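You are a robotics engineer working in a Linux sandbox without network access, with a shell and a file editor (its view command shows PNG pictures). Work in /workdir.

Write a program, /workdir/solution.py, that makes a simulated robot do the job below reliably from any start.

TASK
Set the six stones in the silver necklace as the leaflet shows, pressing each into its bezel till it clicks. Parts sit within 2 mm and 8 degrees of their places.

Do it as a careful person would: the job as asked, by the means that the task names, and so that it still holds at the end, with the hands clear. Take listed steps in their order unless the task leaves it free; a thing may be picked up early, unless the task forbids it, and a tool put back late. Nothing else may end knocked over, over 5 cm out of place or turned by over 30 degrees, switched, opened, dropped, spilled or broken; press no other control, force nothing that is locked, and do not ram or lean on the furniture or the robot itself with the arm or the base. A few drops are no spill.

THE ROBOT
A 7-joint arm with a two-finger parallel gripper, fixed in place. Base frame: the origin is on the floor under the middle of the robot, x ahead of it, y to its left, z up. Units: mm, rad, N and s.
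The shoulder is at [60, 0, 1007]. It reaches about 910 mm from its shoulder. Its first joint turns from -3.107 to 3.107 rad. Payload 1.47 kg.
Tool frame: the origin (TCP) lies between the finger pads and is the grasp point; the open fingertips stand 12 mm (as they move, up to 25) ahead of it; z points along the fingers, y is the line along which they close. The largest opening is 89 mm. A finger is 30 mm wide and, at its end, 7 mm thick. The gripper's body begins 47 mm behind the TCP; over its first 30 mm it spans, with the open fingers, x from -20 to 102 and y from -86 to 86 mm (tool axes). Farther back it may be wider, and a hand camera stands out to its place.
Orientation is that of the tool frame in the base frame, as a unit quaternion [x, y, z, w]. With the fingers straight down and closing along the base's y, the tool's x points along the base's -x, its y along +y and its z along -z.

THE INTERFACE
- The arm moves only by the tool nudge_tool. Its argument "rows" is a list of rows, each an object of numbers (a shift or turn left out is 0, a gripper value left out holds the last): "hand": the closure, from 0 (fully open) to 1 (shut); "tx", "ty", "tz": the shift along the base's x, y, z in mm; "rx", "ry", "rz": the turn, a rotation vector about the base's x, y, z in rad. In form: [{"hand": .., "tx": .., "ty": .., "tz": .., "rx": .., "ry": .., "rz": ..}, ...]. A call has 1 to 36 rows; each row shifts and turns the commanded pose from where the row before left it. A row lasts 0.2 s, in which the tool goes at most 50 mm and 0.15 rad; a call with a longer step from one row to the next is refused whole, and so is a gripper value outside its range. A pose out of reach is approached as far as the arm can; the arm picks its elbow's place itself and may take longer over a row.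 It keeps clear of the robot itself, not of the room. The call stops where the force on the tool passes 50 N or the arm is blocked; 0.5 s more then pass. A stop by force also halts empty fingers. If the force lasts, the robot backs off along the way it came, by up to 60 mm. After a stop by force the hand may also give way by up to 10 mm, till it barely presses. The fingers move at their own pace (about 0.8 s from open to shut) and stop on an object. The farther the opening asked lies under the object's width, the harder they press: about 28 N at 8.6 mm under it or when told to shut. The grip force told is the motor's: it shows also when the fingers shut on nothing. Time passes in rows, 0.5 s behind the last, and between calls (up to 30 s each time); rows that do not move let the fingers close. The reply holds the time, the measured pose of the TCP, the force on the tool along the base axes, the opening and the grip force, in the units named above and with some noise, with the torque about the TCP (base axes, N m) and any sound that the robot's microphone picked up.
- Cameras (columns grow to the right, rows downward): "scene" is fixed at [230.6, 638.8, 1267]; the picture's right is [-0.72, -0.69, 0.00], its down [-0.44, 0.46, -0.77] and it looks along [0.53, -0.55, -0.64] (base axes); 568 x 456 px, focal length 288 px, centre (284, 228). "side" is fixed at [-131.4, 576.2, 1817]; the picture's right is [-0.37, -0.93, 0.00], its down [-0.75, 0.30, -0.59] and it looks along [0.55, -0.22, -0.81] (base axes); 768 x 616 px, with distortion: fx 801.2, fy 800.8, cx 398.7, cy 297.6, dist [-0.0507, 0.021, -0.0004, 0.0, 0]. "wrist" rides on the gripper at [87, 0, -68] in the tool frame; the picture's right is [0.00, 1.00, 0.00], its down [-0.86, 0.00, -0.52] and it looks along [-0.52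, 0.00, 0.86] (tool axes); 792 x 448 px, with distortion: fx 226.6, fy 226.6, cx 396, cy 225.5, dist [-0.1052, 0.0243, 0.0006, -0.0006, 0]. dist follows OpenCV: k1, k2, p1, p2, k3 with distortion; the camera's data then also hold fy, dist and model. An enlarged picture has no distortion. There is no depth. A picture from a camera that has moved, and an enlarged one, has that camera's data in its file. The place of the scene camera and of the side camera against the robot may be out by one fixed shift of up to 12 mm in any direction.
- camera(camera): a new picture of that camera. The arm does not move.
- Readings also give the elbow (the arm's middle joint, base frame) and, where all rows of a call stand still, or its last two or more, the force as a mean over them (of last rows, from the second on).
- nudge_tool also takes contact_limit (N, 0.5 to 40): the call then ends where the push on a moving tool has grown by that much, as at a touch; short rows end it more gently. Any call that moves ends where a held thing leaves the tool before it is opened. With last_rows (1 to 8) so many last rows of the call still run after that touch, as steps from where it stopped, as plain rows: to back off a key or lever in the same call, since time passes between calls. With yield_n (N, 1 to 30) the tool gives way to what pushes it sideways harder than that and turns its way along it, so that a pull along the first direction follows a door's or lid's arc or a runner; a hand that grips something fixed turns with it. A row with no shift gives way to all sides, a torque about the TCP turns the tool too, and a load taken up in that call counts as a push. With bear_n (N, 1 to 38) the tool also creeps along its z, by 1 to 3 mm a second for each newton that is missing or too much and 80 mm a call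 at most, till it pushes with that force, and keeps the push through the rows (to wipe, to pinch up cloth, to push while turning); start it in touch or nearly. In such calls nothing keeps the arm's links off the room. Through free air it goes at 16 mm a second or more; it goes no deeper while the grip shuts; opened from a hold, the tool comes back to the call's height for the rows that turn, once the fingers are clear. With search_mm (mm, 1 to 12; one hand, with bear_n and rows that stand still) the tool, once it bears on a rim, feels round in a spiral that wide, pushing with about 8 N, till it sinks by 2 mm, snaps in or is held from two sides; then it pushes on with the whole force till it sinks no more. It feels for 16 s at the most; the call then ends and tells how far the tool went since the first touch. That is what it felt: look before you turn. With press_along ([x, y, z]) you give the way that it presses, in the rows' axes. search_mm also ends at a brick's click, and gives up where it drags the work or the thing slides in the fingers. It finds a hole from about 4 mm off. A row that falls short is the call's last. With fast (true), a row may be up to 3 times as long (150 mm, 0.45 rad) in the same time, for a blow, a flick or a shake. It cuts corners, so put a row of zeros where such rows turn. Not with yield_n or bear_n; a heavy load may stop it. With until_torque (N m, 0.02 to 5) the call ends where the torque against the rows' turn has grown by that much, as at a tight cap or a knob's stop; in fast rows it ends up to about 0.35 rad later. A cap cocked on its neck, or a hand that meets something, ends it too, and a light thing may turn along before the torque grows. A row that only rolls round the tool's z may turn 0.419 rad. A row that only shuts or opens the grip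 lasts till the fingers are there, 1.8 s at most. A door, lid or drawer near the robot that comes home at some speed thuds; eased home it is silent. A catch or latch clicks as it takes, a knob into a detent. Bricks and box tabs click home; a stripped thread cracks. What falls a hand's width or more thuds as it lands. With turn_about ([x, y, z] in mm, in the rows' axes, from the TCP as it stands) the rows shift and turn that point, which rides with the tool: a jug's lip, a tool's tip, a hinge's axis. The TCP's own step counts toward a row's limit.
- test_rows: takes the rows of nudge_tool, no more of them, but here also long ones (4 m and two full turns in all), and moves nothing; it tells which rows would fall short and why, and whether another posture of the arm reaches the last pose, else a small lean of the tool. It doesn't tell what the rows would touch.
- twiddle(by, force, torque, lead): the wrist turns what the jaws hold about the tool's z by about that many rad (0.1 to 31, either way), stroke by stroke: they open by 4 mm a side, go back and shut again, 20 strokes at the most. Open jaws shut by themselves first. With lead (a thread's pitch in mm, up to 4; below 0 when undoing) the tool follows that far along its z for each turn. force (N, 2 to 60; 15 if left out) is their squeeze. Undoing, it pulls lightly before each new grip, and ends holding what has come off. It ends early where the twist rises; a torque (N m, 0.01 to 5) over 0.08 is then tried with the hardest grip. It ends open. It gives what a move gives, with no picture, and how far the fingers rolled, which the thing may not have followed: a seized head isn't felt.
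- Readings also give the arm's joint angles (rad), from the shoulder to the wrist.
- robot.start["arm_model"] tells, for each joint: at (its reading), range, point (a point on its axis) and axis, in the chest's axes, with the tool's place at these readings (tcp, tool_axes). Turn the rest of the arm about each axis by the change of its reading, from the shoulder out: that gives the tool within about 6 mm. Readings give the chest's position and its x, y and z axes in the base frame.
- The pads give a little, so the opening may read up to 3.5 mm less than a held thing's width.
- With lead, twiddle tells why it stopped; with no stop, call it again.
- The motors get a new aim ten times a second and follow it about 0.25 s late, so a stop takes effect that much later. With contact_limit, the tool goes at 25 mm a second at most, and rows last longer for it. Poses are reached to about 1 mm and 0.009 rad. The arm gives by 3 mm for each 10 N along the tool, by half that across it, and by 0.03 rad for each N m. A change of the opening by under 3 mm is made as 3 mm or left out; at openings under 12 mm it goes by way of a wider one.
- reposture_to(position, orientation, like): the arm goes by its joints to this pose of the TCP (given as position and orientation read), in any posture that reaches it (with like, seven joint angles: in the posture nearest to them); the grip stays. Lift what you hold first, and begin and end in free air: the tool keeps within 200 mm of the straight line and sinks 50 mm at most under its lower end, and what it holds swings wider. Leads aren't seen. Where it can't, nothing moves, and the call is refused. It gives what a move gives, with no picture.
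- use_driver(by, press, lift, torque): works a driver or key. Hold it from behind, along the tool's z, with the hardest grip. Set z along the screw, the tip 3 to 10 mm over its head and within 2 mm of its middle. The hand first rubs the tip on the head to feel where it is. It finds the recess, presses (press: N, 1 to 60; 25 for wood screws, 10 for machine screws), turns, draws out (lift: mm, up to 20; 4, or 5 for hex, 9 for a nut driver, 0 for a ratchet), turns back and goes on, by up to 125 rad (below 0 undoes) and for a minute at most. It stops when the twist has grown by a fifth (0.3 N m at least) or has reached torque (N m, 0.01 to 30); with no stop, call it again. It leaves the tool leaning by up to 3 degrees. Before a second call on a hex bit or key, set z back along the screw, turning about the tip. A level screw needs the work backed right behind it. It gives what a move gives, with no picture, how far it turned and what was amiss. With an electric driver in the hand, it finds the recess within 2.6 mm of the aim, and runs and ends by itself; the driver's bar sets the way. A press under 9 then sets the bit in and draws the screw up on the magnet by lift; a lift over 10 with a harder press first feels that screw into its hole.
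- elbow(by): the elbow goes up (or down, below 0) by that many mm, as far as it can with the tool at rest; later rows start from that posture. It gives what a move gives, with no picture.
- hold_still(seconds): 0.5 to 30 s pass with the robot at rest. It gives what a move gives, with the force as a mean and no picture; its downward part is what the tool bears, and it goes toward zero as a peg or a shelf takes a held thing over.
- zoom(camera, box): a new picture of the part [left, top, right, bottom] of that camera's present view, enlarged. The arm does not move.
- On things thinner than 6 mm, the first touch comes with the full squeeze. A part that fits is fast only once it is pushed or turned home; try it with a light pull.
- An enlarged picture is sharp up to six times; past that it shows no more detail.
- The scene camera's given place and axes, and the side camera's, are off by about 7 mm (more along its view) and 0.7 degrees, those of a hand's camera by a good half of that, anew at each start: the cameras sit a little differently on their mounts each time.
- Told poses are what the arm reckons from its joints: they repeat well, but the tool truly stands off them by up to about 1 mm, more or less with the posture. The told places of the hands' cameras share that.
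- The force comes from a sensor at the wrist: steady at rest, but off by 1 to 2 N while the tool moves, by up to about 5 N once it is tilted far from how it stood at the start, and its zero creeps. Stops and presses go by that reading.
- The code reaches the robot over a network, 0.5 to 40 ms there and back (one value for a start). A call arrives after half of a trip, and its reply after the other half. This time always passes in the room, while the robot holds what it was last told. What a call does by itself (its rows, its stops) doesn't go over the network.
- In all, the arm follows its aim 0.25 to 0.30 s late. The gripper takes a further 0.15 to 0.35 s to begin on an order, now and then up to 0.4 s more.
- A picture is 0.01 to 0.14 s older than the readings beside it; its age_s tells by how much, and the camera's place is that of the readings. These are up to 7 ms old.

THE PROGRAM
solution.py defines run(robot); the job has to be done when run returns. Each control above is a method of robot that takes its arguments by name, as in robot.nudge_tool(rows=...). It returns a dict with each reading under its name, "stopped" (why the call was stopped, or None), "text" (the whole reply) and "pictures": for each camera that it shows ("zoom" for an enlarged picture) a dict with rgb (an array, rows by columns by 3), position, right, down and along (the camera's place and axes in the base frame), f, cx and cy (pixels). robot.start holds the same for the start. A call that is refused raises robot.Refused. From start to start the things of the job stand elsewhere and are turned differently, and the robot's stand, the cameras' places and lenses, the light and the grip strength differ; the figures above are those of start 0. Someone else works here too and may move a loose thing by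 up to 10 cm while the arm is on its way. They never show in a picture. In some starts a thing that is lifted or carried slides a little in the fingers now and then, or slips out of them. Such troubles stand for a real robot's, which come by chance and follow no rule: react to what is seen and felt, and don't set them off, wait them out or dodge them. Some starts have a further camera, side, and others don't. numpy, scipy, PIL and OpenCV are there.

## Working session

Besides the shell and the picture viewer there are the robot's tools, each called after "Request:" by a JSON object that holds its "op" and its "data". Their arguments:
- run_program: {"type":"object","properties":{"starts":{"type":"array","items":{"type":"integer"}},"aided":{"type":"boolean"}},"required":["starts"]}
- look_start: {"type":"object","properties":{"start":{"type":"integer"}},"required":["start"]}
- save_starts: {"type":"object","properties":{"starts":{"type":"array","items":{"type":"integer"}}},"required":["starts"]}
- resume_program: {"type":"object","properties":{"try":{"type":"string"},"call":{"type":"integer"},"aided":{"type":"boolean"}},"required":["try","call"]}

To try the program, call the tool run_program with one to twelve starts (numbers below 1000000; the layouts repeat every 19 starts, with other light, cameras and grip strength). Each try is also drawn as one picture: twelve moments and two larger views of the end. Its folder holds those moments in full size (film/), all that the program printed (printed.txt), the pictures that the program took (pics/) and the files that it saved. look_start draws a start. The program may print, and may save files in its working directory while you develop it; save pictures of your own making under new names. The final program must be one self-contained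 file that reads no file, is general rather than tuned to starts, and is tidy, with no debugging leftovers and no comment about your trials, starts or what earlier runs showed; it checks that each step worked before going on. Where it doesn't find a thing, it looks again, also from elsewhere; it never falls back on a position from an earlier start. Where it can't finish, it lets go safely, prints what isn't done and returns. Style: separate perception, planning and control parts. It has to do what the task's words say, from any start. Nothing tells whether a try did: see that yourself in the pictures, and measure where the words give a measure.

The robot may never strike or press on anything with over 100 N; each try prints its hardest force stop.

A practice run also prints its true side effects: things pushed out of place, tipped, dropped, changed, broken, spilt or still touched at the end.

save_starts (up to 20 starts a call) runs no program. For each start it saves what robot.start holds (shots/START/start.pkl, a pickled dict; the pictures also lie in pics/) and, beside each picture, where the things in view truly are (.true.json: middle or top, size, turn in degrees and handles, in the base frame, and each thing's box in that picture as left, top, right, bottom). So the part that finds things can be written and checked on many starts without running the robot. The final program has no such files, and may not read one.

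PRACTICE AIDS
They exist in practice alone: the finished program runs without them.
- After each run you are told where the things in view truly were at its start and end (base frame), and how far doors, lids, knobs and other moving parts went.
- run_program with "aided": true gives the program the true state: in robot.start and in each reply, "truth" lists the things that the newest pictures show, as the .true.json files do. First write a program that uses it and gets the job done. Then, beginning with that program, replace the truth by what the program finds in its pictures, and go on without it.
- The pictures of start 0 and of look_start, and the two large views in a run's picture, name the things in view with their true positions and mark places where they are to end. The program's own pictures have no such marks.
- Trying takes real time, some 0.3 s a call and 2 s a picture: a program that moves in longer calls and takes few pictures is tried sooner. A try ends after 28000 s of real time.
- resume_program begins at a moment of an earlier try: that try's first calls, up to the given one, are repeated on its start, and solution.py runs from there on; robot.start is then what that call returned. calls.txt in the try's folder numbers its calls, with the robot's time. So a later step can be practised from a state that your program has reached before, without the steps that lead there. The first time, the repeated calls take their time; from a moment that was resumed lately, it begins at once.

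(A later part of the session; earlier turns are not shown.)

```bash
cd /workdir && cat src/c_stones.py src/d_survey.py src/e_bench.py
```

```text
# ---- The stones -------------------------------------------------------

class Silhouette:
    """The outline of a stone in one view, in mm on a plane that faces the camera."""
    HALF, CELL, COUNT = 27.0, 0.2, 64

    def __init__(self, view, tint, cut, near, ground):
        self.eye = view.pose.p
        self.range = np.linalg.norm(near - self.eye)
        sight = (near - self.eye) / self.range
        right = unit(np.cross(view.pose.R[:, 1], sight))
        self.axes = np.column_stack([right, np.cross(sight, right), sight])
        steps = np.arange(-self.HALF, self.HALF, self.CELL)
        plane = near + at_height(np.stack(np.meshgrid(steps, steps), -1), 0) @ self.axes.T
        self.patch = view.sample(view.smooth, plane, 0.0)
        pad_z, rays = ground.table_z + PAD_HEIGHT, plane - self.eye
        behind = self.eye + rays * (pad_z - self.eye[2]) / rays[..., 2:]
        on_pad = np.abs(ground.height(behind, -6.0) - pad_z) < 1.0
        self.points = self.trace(self.segment(likeness(chroma_of(self.patch), tint, cut), on_pad, cut), cut)

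    def segment(self, score, on_pad, cut):
        """The mask of what has the stone's colour. Against the pad even its pale, mirroring faces show."""
        def border(image):
            return np.concatenate([image[0], image[-1], image[:, 0], image[:, -1]])

        score = cv2.GaussianBlur(score, (0, 0), 1.0)
        mask = score > np.clip(np.percentile(border(score), 80) + 0.2, 0.33, 0.7)
        if on_pad.mean() > 0.1:
            mask |= on_pad & (score > np.percentile(score[on_pad], 40) + 0.22)
        if cut is ROUND:     # overexposure takes the colour out of a yellow stone
            red, green, blue = np.moveaxis(self.patch, -1, 0)
            palest = np.min(border(blue)[border(red) > 238], initial=300.0) - 25
            mask |= (red > 247) & (blue < green - 12) & (blue < palest)
        mask &= self.patch.max(-1) > 0
        return cv2.morphologyEx(mask.astype(np.uint8), cv2.MORPH_OPEN, np.ones((3, 3)))

    def trace(self, mask, cut):
        """Evenly spaced points round the patch of the mask that is nearest to the middle, or None."""
        middle = (self.HALF / self.CELL,) * 2
        contours = [c for c in contours_of(mask) if cv2.contourArea(c) * self.CELL ** 2 > 30]
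        if not contours:
            return None
        contour = max(contours, key=lambda c: cv2.pointPolygonTest(c, middle, True))
        hull = cv2.convexHull(contour)
        if cv2.contourArea(hull) * self.CELL ** 2 < 1.1 * np.pi * cut.radius * (cut.radius + 2.0):
            contour = hull
        loop = np.vstack([contour[:, 0], contour[:1, 0]]) * self.CELL - self.HALF
        run = np.r_[0, np.cumsum(np.linalg.norm(np.diff(loop, axis=0), axis=1))]
        at = np.linspace(0, run[-1], self.COUNT, endpoint=False)
        return np.stack([np.interp(at, run, loop[:, 0]), np.interp(at, run, loop[:, 1])], 1)

    def gaps(self, cut, origins, axes, directions):
        """How far each outline point lies outside the stone, for many poses at once.

        Also gives the slope of that against a shift and a turn of the stone, and how far the point is to
        be trusted: a stone's lower parts are dark and mirror the table, so there the outline falls short.
        """
        arms = np.einsum("hij,vj->hvi", axes, cut.vertices)
        seen = (arms + (origins - self.eye)[:, None]) @ self.axes
        angles = np.linspace(0, 2 * np.pi, directions, endpoint=False)
        normals = np.stack([np.cos(angles), np.sin(angles)])
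        reach = (seen[..., :2] * (self.range / seen[..., 2:])).astype(np.float32) @ normals.astype(np.float32)
        outermost = reach.argmax(1)
        beyond = self.points @ normals - np.take_along_axis(reach, outermost[:, None], 1)
        facing, gap = beyond.argmax(2), beyond.max(2)
        outward = (normals.T @ self.axes[:, :2].T)[facing]
        arm = np.take_along_axis(arms, np.take_along_axis(outermost, facing, 1)[..., None], 1)
        trust = np.where(gap > 0, 1.5, np.interp(outward[..., 2], (-0.25, 0.0), (0.1, 1.0)))
        return gap, -np.concatenate([outward, np.cross(arm, outward)], -1), trust


def gaps_to_ground(ground, cut, origins, axes):
    """How far a stone in these poses floats over the ground, and the slope of that."""
    arms = np.einsum("hij,vj->hvi", axes, cut.vertices)
    distance = ground.distance(arms + origins[:, None], far=8.0)
    near = np.exp(-(distance - distance.min(1, keepdims=True)) / 0.15)
    arm = np.einsum("hv,hvi->hi", near / near.sum(1, keepdims=True), arms)
    probes = ground.distance((origins + arm)[:, None] + 0.5 * np.vstack([np.eye(3), -np.eye(3)]))
    outward = probes[:, :3] - probes[:, 3:]
    return distance.min(1), np.concatenate([outward, np.cross(arm, outward)], -1)


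def settle(cut, silhouettes, origins, axes, scales, ground=None, firmness=1.0, directions=96):
    """Moves each trial pose of a stone till it fits the silhouettes. Gives the poses and their misfits.

    With a ground the stone is drawn to rest on it; without, it keeps its height and tilt. Each view may
    show the stone a little displaced, since the camera's place is not known exactly.
    """
    def measure():
        parts = [s.gaps(cut, origins + offsets[:, i], axes, directions) for i, s in enumerate(silhouettes)]
        gap, slope, trust = (np.concatenate([part[i] for part in parts], 1) for i in range(3))
        slope = np.concatenate([slope] + [slope[..., :3] * (view == i)[:, None] for i in range(count)], -1)
        afloat, lift = np.zeros(len(axes)), np.zeros((len(axes), len(hold)))
        if ground is not None:
            afloat, lift[:, :6] = (firmness * part for part in gaps_to_ground(ground, cut, origins, axes))
        return gap, slope, trust, afloat, lift

    count = len(silhouettes)
    view, offsets = np.repeat(np.arange(count), Silhouette.COUNT), np.zeros((len(axes), count, 3))
    hold = np.r_[(0.5, 0.5, 0.5, 12, 12, 12) if ground else (0.5, 0.5, 1e6, 1e8, 1e8, 12), np.full(3 * count, 2.0)]
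    for scale in scales:
        gap, slope, trust, afloat, lift = measure()
        weighted = np.swapaxes(slope * (trust / (1 + (gap / scale) ** 2))[..., None], 1, 2)
        normal = weighted @ slope + 40 * lift[:, :, None] * lift[:, None] + np.diag(hold)
        pull = (weighted @ gap[..., None])[..., 0] + 40 * lift * afloat[:, None]
        pull[:, 6:] += hold[6:] * offsets.reshape(len(axes), -1)
        step = -np.linalg.solve(normal, pull[..., None])[..., 0]
        origins, axes = origins + step[:, :3], turn(step[:, 3:6]) @ axes
        offsets += step[:, 6:].reshape(offsets.shape)
    gap, _, trust, afloat, _ = measure()
    strain = 0.08 * afloat ** 2 + 0.02 * (offsets ** 2).sum(2).mean(1)
    return origins, axes, (trust * gap ** 2 / (gap ** 2 + 0.6 ** 2)).mean(1) + strain


def trial_axes(cut):
    """Orientations that between them come near any way in which a stone can lie."""
    spins = {0: [0], 4: [0, 45], 2: [0, 60, 120], 1: range(0, 360, 60)}[cut.symmetry]
    leans = [(0, 0), (180, 0)] + [(tilt, way + tilt) for tilt in (45, 90, 135) for way in range(0, 360, 60)]
    return np.array([turn(level(way * DEG) * tilt * DEG) @ turn(UP * spin * DEG)
                     for tilt, way in leans for spin in spins])


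def silhouettes_of(views, tint, cut, near, ground):
    return [s for s in (Silhouette(v, tint, cut, near, ground) for v in views) if s.points is not None]


def fit_stone(views, tint, cut, near, ground):
    """The stone near that place, however it lies, and by what factor the next best way of lying fits worse.

    On the block, with its rims and its chain, the views are trusted more than the ground's shape.
    """
    silhouettes = silhouettes_of(views, tint, cut, near, ground)
    if len(silhouettes) < 2:
        return None, 0.0
    under = ground.height(near)
    firmness = 0.2 if under > ground.table_z + PAD_HEIGHT + 5 else 1.0
    axes = trial_axes(cut)
    origins, axes, misfit = settle(cut, silhouettes, np.tile(near, (len(axes), 1)), axes,
                                   (6, 4, 3, 2, 1.5, 1, 1, 0.7, 0.7), ground, firmness, directions=40)
    keep = np.argsort(misfit)[:20]
    origins, axes, misfit = settle(cut, silhouettes, origins[keep], axes[keep],
                                   (0.7, 0.5, 0.5) + (0.35,) * 9, ground, firmness)
    best = misfit.argmin()
    unlike = axes[:, :, 2] @ axes[best, :, 2] < np.cos(35 * DEG)
    lead = misfit[unlike].min() / misfit[best] if unlike.any() else np.inf
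    stone = Stone(cut, Pose(origins[best], axes[best]), misfit[best])
    if firmness == 1.0 and stone.tilt < 15 * DEG and ground.height(stone.points, -1.0).max() < under + 0.5:
        flat = flat_pose(*stone.pose.p[:2], under + STONE_HEIGHT / 2, heading(stone.pose.R[:, 0]))
        origins, axes, _ = settle(cut, silhouettes, flat.p[None], flat.R[None], (1, 0.7, 0.5) + (0.35,) * 6)
        stone.pose = Pose(origins[0], axes[0])
    return stone, lead


def stone_is_there(view, tint, stone, ground):
    """Whether a view shows the stone where it was measured. Glare may hide a part of it."""
    return any(np.percentile(s.gaps(stone.cut, stone.pose.p[None], stone.pose.R[None], 96)[0], 90) < 2.8
               for s in silhouettes_of([view], tint, stone.cut, stone.pose.p, ground))


# ---- The whole table --------------------------------------------------

@dataclass(eq=False)
class Sighting:
    """A patch of a stone's colour and size."""
    cut: Cut
    place: np.ndarray
    score: float


def spot_stones(views, tint, ground, around, radius):
    """Places that look like a stone in most of the views that show them, the likeliest first."""
    grid = Grid(around, radius + 30, 2.0)
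    points = at_height(grid.xy, 0) + UP * (ground.height(grid.xy)[..., None] + STONE_WALL)
    chromas = [view.sample(view.chroma, points) for view in views]
    sightings = []
    for cut in CUTS:
        reach = np.arange(-18, 19) * grid.cell
        radii = np.hypot(*np.meshgrid(reach, reach))
        core, ring = radii < 0.62 * cut.radius, np.abs(radii - cut.radius - 13) < 4
        scores = []
        for view, chroma in zip(views, chromas):
            like = np.nan_to_num(likeness(chroma, tint, cut)).clip(0, 0.8)
            _, patches, sizes, _ = cv2.connectedComponentsWithStats((like > 0.62).astype(np.uint8))
            large = (sizes[:, cv2.CC_STAT_AREA] * grid.cell ** 2 > 2600)[patches] & (patches > 0)
            inner, outer = (cv2.filter2D(like, -1, kernel / kernel.sum()) for kernel in (core, ring))
            steep = unit(view.pose.p - points)[..., 2] > 0.55
            scores.append(np.where(np.isfinite(chroma[..., 0]) & steep, (inner - 1.3 * outer) * ~large, -9.0))
        scores = np.sort(scores, 0)[::-1]
        shown = (scores > -9).sum(0)
        kept = np.arange(len(views))[:, None, None] < np.maximum(np.ceil(0.75 * shown), min(len(views), 2))
        score = (scores.clip(0) * kept).sum(0) / kept.sum(0)
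        peaks = (score > 0.33) & (score == cv2.dilate(score, (radii < 14).astype(np.uint8)))
        peaks &= np.linalg.norm(grid.xy - around[:2], axis=-1) < radius
        sightings += [Sighting(cut, place, value) for place, value in zip(points[peaks], score[peaks])]
    return sorted(sightings, key=lambda s: -s.score)


class Clutter:
    """What else stands on the table, found by where the views do not show its green top.

    Slim things, like the bottles, are carved down to their outline by the rays that pass them. Wide
    ones, like the tray and the leaflet, are taken to rise from their foot as steeply as an easel.
    """
    SLIM_HEIGHTS = (0, 7, 14, 22, 32, 44, 56, 68, 80, 92)
    WIDE_HEIGHTS = (35, 60, 92, 130, 170, 220, 280, 350)
    STEEPEST = 2.8

    def __init__(self, grid, passed, ground):
        self.grid, self.passed, self.table_z = grid, passed, ground.table_z
        self.known = ground.height(grid.xy) > self.table_z
        shaded = [slab.aside(at_height(grid.xy, 0)) < 0.7 * (slab.top.p[2] - self.table_z) for slab in ground.slabs]
        self.floor = self.largest(np.any(shaded + [passed[0]], 0))
        self.table = self.hull(self.floor)
        gap = self.hull(self.table | (np.linalg.norm(grid.xy, axis=-1) < 330)) & ~self.table
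        self.gap = grid.outside(grid.outside(gap) < -10) < 22
        self.wide = ~(self.floor | self.gap) & (grid.outside(grid.outside(~(self.floor | self.gap)) < -32) < 48)

    @classmethod
    def rays(cls, grid, views, tint, table_z):
        """For each height, the cells through which some view sees the table."""
        masks = [table_mask(view, tint).astype(np.float32) for view in views]
        return np.array([np.any([view.sample(mask, at_height(grid.xy, table_z + height), 0.0) > 0.8
                                 for view, mask in zip(views, masks)], 0) for height in cls.SLIM_HEIGHTS])

    def largest(self, mask):
        labels, _ = ndimage.label(self.grid.outside(mask) < -4)
        return mask & (self.grid.outside(labels == 1 + np.bincount(labels.ravel())[1:].argmax()) < 12)

    def hull(self, mask):
        return self.grid.fill(cv2.convexHull(self.grid.xy[mask].astype(np.float32))[:, 0])

    def slabs(self, without=None):
        """The clutter as slabs, leaving out a stone that is about to be taken."""
        grid = self.grid
        lifted = np.zeros_like(self.known)
        if without is not None:
            footprint = cv2.convexHull(without.points[:, :2].astype(np.float32))[:, 0]
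            lifted = grid.outside(grid.fill(footprint)) < 3.5
        slim = ~(self.floor | self.gap | self.wide | lifted)
        foot = (grid.outside(grid.outside(slim) < -2.5) < 6) & ~(lifted | self.known)
        waist = grid.outside(grid.outside(foot & ~self.passed[3] & ~self.passed[4]) < -2.5) < 7
        layers = [(12.0, ~self.table), (1e3, ~(self.table | self.gap))]
        layers += [(top, (foot if top < 25 else waist) & ~passed) for top, passed in zip(self.SLIM_HEIGHTS[1:], self.passed)]
        depth = -grid.outside(self.wide & ~lifted)
        layers += [(top, depth * self.STEEPEST > max(low - self.WIDE_HEIGHTS[0] / 2, 0))
                   for low, top in zip((0,) + self.WIDE_HEIGHTS, self.WIDE_HEIGHTS)]
        return [Slab(flat_pose(0, 0, self.table_z + top, 0), grid, grid.outside(mask)) for top, mask in layers]


class Bench:
    """What is known of the table and the things on it."""

    def __init__(self, block, views):
        self.block, self.pad, self.filled, self.sightings = block, None, [], []
        self.tint = table_colour(views)
        self.grid, self.clutter = Grid(block.p, 560, 2.0), None

    @property
    def table_z(self):
        return self.block.p[2] - MAT_HEIGHT

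    @property
    def middle(self):
        """The middle of the part of the table where the work is done."""
        return at_height(self.block.p if self.pad is None else (self.block.p + self.pad.p) / 2, self.table_z)

    @property
    def ground(self):
        pad = [] if self.pad is None else [Slab.of(Pose(at_height(self.pad.p, self.table_z + PAD_HEIGHT), self.pad.R),
                                                   rectangle(PAD_HALF))]
        return Ground(self.table_z, pad + block_slabs(self.block, self.filled))

    def update(self, views, around, radius):
        """Takes in new views. Within the radius they replace what was known."""
        block = track_block(views, self.block)
        if block is not None and np.abs(self.block.apply(np.eye(3) * 80) - block.apply(np.eye(3) * 80)).max() > 1.5:
            self.block = block
        self.pad = find_pad(views, self.tint, self.table_z, self.middle) or self.pad
        ground = self.ground
        passed = Clutter.rays(self.grid, views, self.tint, self.table_z)
        if self.clutter is not None:
            passed |= self.clutter.passed & (np.linalg.norm(self.grid.xy - around[:2], axis=-1) > radius)
        self.clutter = Clutter(self.grid, passed, ground)
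        kept = [s for s in self.sightings if np.linalg.norm((s.place - around)[:2]) > radius]
        self.sightings = [s for s in kept + spot_stones(views, self.tint, ground, around, radius) if self.is_loose(s.place)]

    def is_loose(self, place):
        """Whether a loose stone can be there: on the open table, and not in a bezel that is done."""
        on_table, in_wide = (self.grid.read(self.grid.outside(mask), place) for mask in (self.clutter.table, self.clutter.wide))
        return (on_table < 0 and in_wide > -14
                and all(np.linalg.norm((b.seat(self.block).p - place)[:2]) > b.cut.radius + 2 for b in self.filled))

    def forget(self, place):
        self.sightings = [s for s in self.sightings if np.linalg.norm((s.place - place)[:2]) > 11]

    def obstacles(self, without=None):
        """The slabs of things that must not be touched, and of low ones, like other stones."""
        slabs, ground = self.clutter.slabs(without), self.ground
        tall, small = ([s for s in slabs if (s.top.p[2] > self.table_z + 25) == high] for high in (True, False))
        for sighting in self.sightings:
            if without is None or np.linalg.norm((sighting.place - without.pose.p)[:2]) > 11:
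                top = flat_pose(*sighting.place[:2], ground.height(sighting.place) + STONE_HEIGHT + 2, 0.0)
                small.append(Slab.of(top, ROUND.outline / ROUND.radius * sighting.cut.radius, cell=1.0))
        return tall, small
```

```bash
cd /workdir && cat src/f_plan.py
```

```text
# ======================================================================
# Planning
# ======================================================================
# A stance is a pose of the tool with its jaws closing level: the TCP's x, y and z, the heading of the
# hand's camera side, and the pitch, which lifts that side. Most functions take many stances at once.

FULL_OPENING = 88.8
FINGER_HALF = 15.0
CAMERA_PLACE = np.array([87.0, 0.0, -68.0])
CAMERA_AXES = np.array([[0.0, 1.0, 0.0], [-0.856, 0.0, -0.518], [-0.518, 0.0, 0.856]]).T


def tool_axes(stances):
    (cos_h, cos_p), (sin_h, sin_p) = (np.moveaxis(f(stances[..., 3:]), -1, 0) for f in (np.cos, np.sin))
    return np.stack([np.stack([cos_p * cos_h, cos_p * sin_h, sin_p], -1),
                     np.stack([sin_h, -cos_h, np.zeros_like(cos_h)], -1),
                     np.stack([sin_p * cos_h, sin_p * sin_h, -cos_p], -1)], -1)


def tool_pose(stance):
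    return Pose(stance[:3], tool_axes(stance))


def placed(stances, points):
    """Where points of the tool frame are in these stances."""
    return points @ np.swapaxes(tool_axes(stances), -1, -2) + stances[..., None, :3]


def stances_with(point, at, headings, pitches):
    """The stances that bring a point of the tool frame to a place."""
    angles = np.stack(np.broadcast_arrays(headings, pitches), -1)
    axes = tool_axes(np.concatenate([np.zeros(angles.shape[:-1] + (3,)), angles], -1))
    return np.concatenate([at - np.einsum("...ij,...j->...i", axes, point), angles], -1)


def raised(stances, by):
    return stances + np.array([0, 0, by, 0, 0])


def combinations_of(*choices):
    return [a.ravel() for a in np.meshgrid(*choices, indexing="ij")]


def finger_length(opening):
    """How far the fingertips stand ahead of the TCP."""
    return np.interp(opening, (0, 20, 35, 50, 89), (24.9, 25.7, 25.0, 23.2, 12.0))


def make_hand():
    """Points on the hand as rows of x, y, z, the room that each needs, and how it moves with the jaws."""
    def part(xs, ys, zs, room, inner=0.0, outer=0.0, tip=0.0):
        return [(x, side * y, z, room, side * inner, side * outer, tip)
                for x in xs for y in ys for z in zs for side in (1, -1)]

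    edge, ends = np.linspace(-FINGER_HALF, FINGER_HALF, 9), (-FINGER_HALF, FINGER_HALF)
    rows = part(edge, (0,), (0,), 0, inner=0.5, tip=1) + part(edge, (3.5, 7), (0,), 0, outer=0.5, tip=1)
    rows += part(ends, (0, 7), (-5,), 0, outer=0.5, tip=1) + part(ends, (0,), (-10, -18, -26), 0, outer=0.5, tip=1)
    rows += part(edge[::2], (12.5,), (-10, -18, -26), 0, outer=0.5, tip=1)
    for z in np.linspace(-10, -60, 9):                       # the fingers' links
        y = np.interp(-z, (10, 42), (14, 50))
        rows += part(np.linspace(-20, 20, 5), (y,), (z,), 3, outer=0.5)
        rows += part((-20, 20), np.arange(y - 11, 0, -11)[:3], (z,), 3, outer=0.5)
    rows += part((-11, 0, 11), (6, 19, 32), (-48,), 5)       # the body
    for x, z in ((22, -48), (24, -61), (26, -75), (28, -88), (30, -100), (33, -128), (37, -155)):
        rows += part((-x, x), np.linspace(6, 52, 5), (z,), 5) + part((-x / 2, 0, x / 2), (52,), (z,), 5)
    rows += part((77, 94, 111), (7, 21), (-68, -85, -101), 4) + part((42, 60), (10,), (-85,), 5)     # the camera
    rows += part((-42, -56), (6, 18), (-86, -104, -123), 4)
    return np.array(rows)


HAND = make_hand()


def hand_points(narrowest, widest):
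    """The hand's points in the tool frame, with all that the fingers sweep between two openings."""
    narrowest, widest = (np.asarray(w, float)[..., None] for w in (narrowest, widest))
    y = HAND[:, 1] + HAND[:, 4] * narrowest + HAND[:, 5] * widest
    return np.stack(np.broadcast_arrays(HAND[:, 0], y, HAND[:, 2] + HAND[:, 6] * finger_length(narrowest)), -1)


def by_cost(prior, surcharge, batch=80):
    """Yields (cost, index), cheapest first. The surcharge is worked out only where it can matter."""
    order = np.argsort(prior)[:np.isfinite(prior).sum()]
    waiting = []
    for start in range(0, len(order), batch):
        part = order[start:start + batch]
        waiting = sorted(waiting + list(zip(prior[part] + surcharge(part), part)))
        bound = prior[order[start + batch]] if start + batch < len(order) else 1e9
        while waiting and waiting[0][0] <= bound:
            yield waiting.pop(0)


class Reach:
    """Which stances the arm takes with its elbow up and its last joint clear of its stops."""
    UPPER_ARM, FOREARM, WRIST_BACK, WRIST_ASIDE, THICKNESS = 297.7, 351.2, 247.0, 76.0, 50.0

    def __init__(self, shoulder):
        self.shoulder = shoulder

    def radius(self, places):
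        return np.linalg.norm(places[..., :2] - self.shoulder[:2], axis=-1)

    def outward(self, places):
        return np.arctan2(places[..., 1] - self.shoulder[1], places[..., 0] - self.shoulder[0])

    def spin(self, stances):
        return stances[..., 3] - self.outward(stances)

    def unwound(self, stances):
        """The same poses, with the headings that the last joint comes to without a full turn."""
        stances = stances.copy()
        stances[..., 3] = self.outward(stances) + wrap(self.spin(stances))
        return stances

    def joints(self, stances):
        """The end of the hand's axis, the wrist and the elbow."""
        along = tool_axes(stances)[..., 2]
        end = wrist = stances[..., :3] - self.WRIST_BACK * along
        for _ in range(4):
            span = np.linalg.norm(wrist - self.shoulder, axis=-1, keepdims=True)
            line = (wrist - self.shoulder) / span
            ahead = np.minimum((span ** 2 + self.UPPER_ARM ** 2 - self.FOREARM ** 2) / (2 * span), self.UPPER_ARM)
            elbow = self.shoulder + ahead * line + np.sqrt(self.UPPER_ARM ** 2 - ahead ** 2) * unit(UP - line[..., 2:] * line)
            back = elbow - wrist
            wrist = end + self.WRIST_ASIDE * unit(back - along * (back * along).sum(-1, keepdims=True))
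        return end, wrist, elbow

    def allows(self, stances):
        end, wrist, elbow = self.joints(stances)
        axes = tool_axes(stances)
        aside = np.einsum("...i,...ij->...j", end - wrist, axes)
        twist = np.arctan2(aside[..., 1], aside[..., 0])
        span = np.linalg.norm(wrist - self.shoulder, axis=-1)
        straight = (unit(wrist - elbow) * axes[..., 2]).sum(-1) > np.cos(28 * DEG)
        return ((span < 641) & (self.radius(wrist) > 215) & ~straight
                & (np.abs(twist) < 152 * DEG) & (np.abs(twist - self.spin(stances)) < 75 * DEG))

    def points(self, stances):
        """Points on the undersides of the wrist and the forearm."""
        end, wrist, elbow = self.joints(stances)
        middles = [0.8 * end + 0.2 * stances[..., :3], end, wrist, 0.7 * wrist + 0.3 * elbow]
        ways = np.array([-UP] + [unit(level(i * np.pi / 4) - UP * (i % 2)) for i in range(8)])
        return np.concatenate([middle[..., None, :] + self.THICKNESS * ways for middle in middles], -2)


@dataclass
class Grip:
    """A way to take a stone."""
    stance: np.ndarray
    width: float
    opening: float
    stone: Stone

    @cached_property
    def held(self):
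        """The stone in the tool frame."""
        return Stone(self.stone.cut, tool_pose(self.stance).inverse() @ self.stone.pose)

    def as_made(self, place):
        """The grip that results with the TCP at this place; the jaws centre the stone."""
        miss = tool_pose(self.stance).local(place) * [1, 0, 1]
        return Grip(np.r_[tool_pose(self.stance).apply(miss), self.stance[3:]], self.width, self.opening, self.stone)


@dataclass
class Move:
    """A stone's way from where it lies to where it is let go."""
    grip: Grip
    release: np.ndarray
    cost: float


def pinch(stone, hand_heading):
    """The two points where jaws of that heading meet a stone, and the cost of their being askew; or None."""
    across = level(hand_heading - np.pi / 2) @ stone.pose.R
    slant = np.arcsin(min(abs(across[2]), 1.0))
    if slant > 68 * DEG:
        return stone.pose.apply(np.outer((1, -1), UP) * STONE_HEIGHT / 2), 0.3 + (np.pi / 2 - slant)
    if slant > 25 * DEG:
        return None
    across, outline = unit(across[:2]), stone.cut.outline
    weights = np.exp(np.outer((1, -1), outline @ across) / 0.2)
    feet = weights @ outline / weights.sum(1, keepdims=True)
    height = (STONE_WALL * (1 + np.clip(2 * stone.pose.R[2, 2], -1, 1)) - STONE_HEIGHT) / 2
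    return stone.pose.apply(at_height(feet, height)), 1.5 * slant + 1.2 * angle_between(feet[0] - feet[1], across)


class Planner:
    """Chooses stances and routes that keep clear of what stands on the bench."""
    PITCHES = np.array([-40, -33, -29, -25, -21, -12, 0, 12, 24, 35, 45, 55, 62, 66]) * DEG
    ALL_ROUND = np.arange(0, 360, 15) * DEG
    RELEASE_GAP = 6.0        # the jaws open by this much to let go
    ROUTE_ROOM = 10.0
    CEILING = 235.0          # over the table

    def __init__(self, reach, bench, without=None):
        self.reach, self.bench = reach, bench
        self.ground = bench.ground
        self.tall, self.small = (Ground(-1e4, slabs) for slabs in bench.obstacles(without))
        self.everything = self.ground.plus(self.tall.slabs + self.small.slabs)

    def body(self, stances, tool_points):
        """The points of the hand, of what it holds and of the forearm, and the room that each needs."""
        arm = self.reach.points(stances)
        room = np.r_[HAND[:, 3], np.zeros(tool_points.shape[-2] - len(HAND)), np.full(arm.shape[-2], 10.0)]
        return np.concatenate([placed(stances, tool_points), arm], -2), room

    def crowding(self, stances, narrowest, widest, extra_room=0.0):
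        """A cost for coming near things; infinite where the hand would run into one."""
        points, room = self.body(stances, hand_points(narrowest, widest))
        ground, tall, small = ((things.distance(points) - room).min(-1) - extra_room
                               for things in (self.ground, self.tall, self.small))
        cost = 0.025 * np.maximum(7 - tall, 0) ** 2 + 0.15 * np.maximum(3 - small, 0) + 0.3 * np.maximum(1.3 - ground, 0)
        return np.where((ground < 0.6) | (tall < -5), np.inf, cost)

    def effort(self, stances, start):
        """A small cost for turning the hand far; infinite out of reach."""
        cost = 0.02 * np.abs(stances[..., 3] - start[..., 3]) + 0.1 * np.maximum(np.abs(self.reach.spin(stances)) - 2.2, 0)
        return np.where(self.reach.allows(stances), cost, np.inf)

    # ---- Routes ----

    def route(self, start, goal, opening, held=None):
        """Stances that lead straight up, across as low as is clear, and straight down; or None."""
        tool_points = hand_points(opening, opening)
        if held is not None:
            tool_points = np.vstack([tool_points, held.points[::3]])
        upright = [stance * [1, 1, 1, 1, 0] for stance in (start, goal)]
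        middle = np.mean(upright, 0)
        radius = self.reach.radius(middle)
        middle[:3] += (np.clip(radius, 370, 580) - radius) * level(self.reach.outward(middle))
        for via in ([], upright, [upright[0], middle, upright[1]]):
            path = self.lifted(spaced([start] + via + [goal], 24.0, 0.14), tool_points)
            allowed = self.reach.allows(path)
            highest = max(self.ground.table_z + self.CEILING, start[2] + 1)
            if allowed[allowed.argmax():].all() and path[:, 2].max() <= highest:
                return np.vstack([path[:1], path[:1], path, path[-1:], path[-1:], goal])
        return None

    def lifted(self, path, tool_points):
        """The path raised to the lowest arch that clears everything."""
        points, room = self.body(path, tool_points)
        room = room + self.ROUTE_ROOM
        lift = (self.everything.height(points, room) + room - points[..., 2]).max(-1)
        needed = np.maximum(path[:, 2], ndimage.maximum_filter1d(path[:, 2] + lift, 3))
        index = np.arange(len(path))
        chords = [np.interp(index, (a, b), needed[[a, b]], -np.inf, -np.inf) for a in index for b in index[a + 1:]]
        path[:, 2] = np.max(chords + [needed], 0)
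        return path

    # ---- Places to look from ----

    def lookouts(self, target, height, slant, bearings, start):
        """For each bearing, the best stance that puts the camera there with the target in sight, and its cost."""
        eye_z = self.ground.table_z + height
        found = []
        for bearing in bearings:
            eye = at_height(target + level(bearing) * np.tan(slant) * (eye_z - target[2]), eye_z)
            offsets, pitches = combinations_of(np.array([0, 35, -35, 70, -70, 110, -110, 145, -145, 180]) * DEG,
                                               np.array([0, 15, 30]) * DEG)
            stances = self.reach.unwound(stances_with(CAMERA_PLACE, eye, bearing + offsets, pitches))
            sight = (target - eye) @ tool_axes(stances) @ CAMERA_AXES
            right, down = sight[:, :2].T / np.maximum(sight[:, 2], 1e-3)
            shown = (np.abs(right) < 1.0) & (down > -0.7) & (down < np.where(np.abs(right) < 0.2, 0.3, 0.05))
            ray = target + np.linspace(0.15, 0.9, 16)[:, None] * (eye - target)
            hidden = np.maximum(14 - self.everything.distance(ray[1:]).min(), 0) / 10
            prior = np.where(shown, self.effort(stances, start) + 0.1 * np.abs(offsets) + 0.3 * pitches + hidden, np.inf)
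            best = next(by_cost(prior, lambda i: self.crowding(stances[i], FULL_OPENING, FULL_OPENING, 12.0), 4), None)
            if best:
                found.append((bearing, stances[best[1]], best[0]))
        return found

    def views_from_above(self, target, height, start):
        """Stances for a view from nearly straight above, the best first."""
        bearings = start[3] + np.arange(0, 360, 60) * DEG
        return [c[1] for c in sorted(self.lookouts(target, height, 6 * DEG, bearings, start), key=lambda c: c[2])]

    def views_all_round(self, target, height, slant, count, start, offset):
        """Stances for views from all sides, in the order to take them."""
        def cost(choice):
            apart = [abs(wrap(a[0] - b[0])) for a, b in itertools.combinations(choice, 2)]
            return sum(c[2] for c in choice) + np.sum(1.5 / np.array(apart))

        bearings = self.reach.outward(target) + offset + np.arange(0, 360, 30) * DEG
        around = self.lookouts(target, height, slant, bearings, start)
        around = min(itertools.combinations(around, min(count, len(around))), key=cost)
        stances = sorted((c[1] for c in around), key=lambda stance: stance[3])
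        return stances[::-1] if stances and abs(stances[-1][3] - start[3]) < abs(stances[0][3] - start[3]) else stances

    # ---- Taking stones and letting them go ----

    def grips(self, stone, headings, pitches, shifts, depths, failed):
        """All ways to take the stone with these choices: stances, widths, openings and first costs."""
        parts = [np.zeros((0, 8))]
        for hand_heading in headings:
            touch, skew = pinch(stone, hand_heading) or (None, None)
            if touch is None:
                continue
            across = level(hand_heading - np.pi / 2)
            extent = stone.points @ across
            width, length = np.ptp(extent), finger_length(np.ptp(extent))
            middle = touch.mean(0) + across * ((extent.max() + extent.min()) / 2 - touch.mean(0) @ across)
            pitch, shift, depth, gap = combinations_of(pitches, shifts, depths, (12.0, 5.0))
            stances = stances_with(np.stack([shift, 0 * shift, length - depth], -1), middle, hand_heading, pitch)
            on_pads = (touch - stances[:, None, :3]) @ tool_axes(stances)
            bite = np.minimum(length - on_pads[..., 2], FINGER_HALF - np.abs(on_pads[..., 0])).min(1)
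            cost = skew + 0.12 * np.maximum(4 - bite, 0) + 0.006 * np.abs(shift) + 0.03 * (12 - gap)
            usable = (bite > 2.2) & (stances[:, 2] - fingers_below(pitch, width) > self.ground.table_z + 0.6)
            parts.append(np.column_stack([stances, np.full(len(gap), width), width + gap, cost])[usable])
        table = np.vstack(parts)
        stances = self.reach.unwound(table[:, :5])
        for earlier in failed:
            table[:, 7] += 0.7 * (np.abs(stances - earlier) < [20, 20, 20, 0.4, 0.3]).all(1)
        return stances, table[:, 5], table[:, 6], table[:, 7]

    def moves(self, stone, grips, start, release_for):
        """The cheapest few moves with unlike grips."""
        stances, widths, openings, prior = grips
        moves, tried = [], set()
        for cost, i in by_cost(prior + self.effort(stances, start),
                               lambda part: self.crowding(stances[part], widths[part], openings[part])):
            kind = round(stances[i, 3], 2), round(stances[i, 4] * 4)
            if kind not in tried:
                tried.add(kind)
                grip = Grip(stances[i], widths[i], openings[i], stone)
                moves += [Move(grip, release, cost + extra) for extra, release in release_for(grip)]
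            if len(moves) >= 10 or len(tried) >= 16:
                break
        return sorted(moves, key=lambda move: move.cost)

    def setting_moves(self, stone, bezel, start, failed):
        """Ways to carry an upright stone into its bezel."""
        yaw = heading(stone.pose.R[:, 0])
        headings = [yaw + angle + side for angle in stone.cut.grip_angles for side in (np.pi / 2, -np.pi / 2)]
        stances, widths, openings, prior = self.grips(stone, headings, np.array([0, 12, 24]) * DEG,
                                                      (0, 4, -4, 8, -8, 11.5, -11.5), (4.0, 2.8), failed)
        grips = stances, widths, openings, prior + 3 * stances[:, 4]
        return self.moves(stone, grips, start, lambda grip: self.seatings(grip, bezel, grip.stance)[:1])

    def seatings(self, grip, bezel, start):
        """The stances that lay a held stone in its bezel, as (cost, stance), cheapest first."""
        seat, count = bezel.seat(self.bench.block), bezel.cut.symmetry or 24
        turns = heading(seat.R[:, 0]) - heading(grip.stone.pose.R[:, 0]) + np.arange(count) * 2 * np.pi / count
        stances = self.reach.unwound(stances_with(grip.held.pose.p, seat.p, grip.stance[3] + turns, grip.stance[4]))
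        costs = self.effort(stances, start) + self.crowding(raised(stances, 1.0), grip.width, grip.width + self.RELEASE_GAP)
        return [(costs[i], stances[i]) for i in np.argsort(costs) if np.isfinite(costs[i])]

    def turning_moves(self, stone, start, failed):
        """Ways to lay a stone down in a roomy place, as near to upright as the wrist can turn it."""
        axis = stone.pose.R[:, 2]
        base = heading(axis) if abs(axis[2]) < 0.99 else heading(stone.pose.R[:, 0])
        stances, widths, openings, prior = self.grips(stone, base + self.ALL_ROUND, self.PITCHES,
                                                      np.arange(-12, 13, 2), (2.6, 3.3, 4.0, 6.5), failed)
        held = (stone.points[::4] - stances[:, None, :3]) @ tool_axes(stances)
        hope = np.min([self.landing(stone.cut, held, axis @ tool_axes(stances), widths, pitch) for pitch in self.PITCHES], 0)
        grips = stances, widths, openings, prior + hope + 0.05 * np.abs(stances[:, 4])

        def release_for(grip):
            return list(itertools.islice(self.releases(grip, grip.stance), 1))

        return self.moves(stone, grips, start, release_for)

    @staticmethod
    def landing(cut, points, axis, width, pitch):
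        """The cost of letting a stone go at that pitch: the turns that it will still need, and its fall.

        The stone's points and axis are in the tool frame. On its side a stone stays only if it is set
        down gently; else it rolls on to its dome.
        """
        up = np.array([np.sin(pitch), 0.0, -np.cos(pitch)])
        tilt = np.arccos(np.clip(axis @ up, -1, 1)) / DEG
        heights = points @ up
        fall = np.maximum(heights.min(-1) + fingers_below(pitch, width) + 0.8, 0)
        on_end = np.maximum(np.ptp(heights, axis=-1) - cut.width(cut.grip_angles[0]) - 1.5, 0)
        teeters = np.minimum(0.25 * fall + 0.1 * on_end, 0.8) * (np.abs(tilt - 80) < 25)
        turns = np.interp(tilt, (0, 30, 42, 55, 65, 82, 91, 96, 101, 108, 170),
                          (0, 0.12, 0.25, 0.7, 1.9, 1.9, 1.35, 1.35, 1.9, 3.0, 2.9))
        return turns + teeters + 0.04 * fall + 0.05 * abs(pitch)

    def releases(self, grip, start):
        """Yields (cost beyond the best pitch's, stance) for laying a held stone down, cheapest first."""
        held = grip.held
        spots, spot_costs = self.roomy_spots
        landings = np.array([self.landing(held.cut, held.points, held.pose.R[:, 2], grip.width, p) for p in self.PITCHES])
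        below = np.array([max(-(held.points @ [np.sin(p), 0, -np.cos(p)]).min(), fingers_below(p, grip.width))
                          for p in self.PITCHES])
        spot, headings, pitch = combinations_of(np.arange(len(spots)), self.ALL_ROUND, np.arange(len(self.PITCHES)))
        stances = self.reach.unwound(stances_with(held.pose.p, spots[spot], headings, self.PITCHES[pitch]))
        stances[:, 2] = spots[spot, 2] + below[pitch]
        sideways = np.abs(np.abs(self.reach.spin(stances)) - np.pi / 2)
        prior = (landings[pitch] - landings.min() + spot_costs[spot] + self.effort(stances, start) + 0.05 * sideways
                 + 0.001 * np.linalg.norm(stances[:, :2] - start[:2], axis=1))
        for cost, i in by_cost(prior, lambda part: self.crowding(raised(stances[part], 1.5), grip.width, grip.width + 12), 40):
            yield cost, stances[i]

    @cached_property
    def roomy_spots(self):
        """Level places on the table or the pad with room all round, and a cost for each."""
        grid = Grid(self.bench.middle, 330, 6.0)
        heights = self.everything.height(grid.xy)
        room = np.max([-grid.outside(np.abs(heights - z) < 0.5)
                       for z in (self.ground.table_z, self.ground.table_z + PAD_HEIGHT)], 0)
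        edge = -self.bench.clutter.grid.read(self.bench.clutter.grid.outside(self.bench.clutter.table), grid.xy)
        cost = (0.02 * np.maximum(55 - room, 0) + 0.03 * np.maximum(90 - edge, 0)
                + 0.004 * np.maximum(np.abs(self.reach.radius(grid.xy) - 500) - 100, 0)
                + 0.003 * np.maximum(np.linalg.norm(grid.xy - self.bench.middle[:2], axis=-1) - 180, 0))
        cost[room < 22] = np.inf
        spots, costs = [], []
        while len(spots) < 14 and np.isfinite(cost.min()):
            best = np.unravel_index((cost - 0.001 * room).argmin(), cost.shape)
            spots.append(at_height(grid.xy[best], heights[best]))
            costs.append(cost[best])
            cost[np.linalg.norm(grid.xy - grid.xy[best], axis=-1) < 40] = np.inf
        return np.reshape(spots, (-1, 3)), np.array(costs)

    def poke(self, point, start):
        """The stance that puts the shut fingertips on a point, as (cost, stance), or None."""
        headings, pitches = combinations_of(start[3] + self.ALL_ROUND, np.array([0, 12, 24]) * DEG)
        tips = np.stack([-FINGER_HALF * np.sign(pitches), 0 * pitches, finger_length(0 * pitches)], -1)
        stances = self.reach.unwound(stances_with(tips, point, headings, pitches))
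        best = next(by_cost(self.effort(stances, start) + 3 * pitches,
                            lambda part: self.crowding(raised(stances[part], 3.0), 0.0, 0.0), 6), None)
        return best and (best[0], stances[best[1]])


def fingers_below(pitch, opening):
    """How far the fingers' lowest corner is under the TCP."""
    return finger_length(opening) * np.cos(pitch) + FINGER_HALF * np.abs(np.sin(pitch))


def spaced(stances, step, swing):
    """The stances with more between them, so that no shift or turn is longer than these."""
    path = [stances[0]]
    for a, b in zip(stances, stances[1:]):
        count = max(np.linalg.norm((b - a)[:3]) / step, np.linalg.norm((b - a)[3:]) / swing, 1)
        path += list(np.linspace(a, b, int(np.ceil(count)) + 1)[1:])
```

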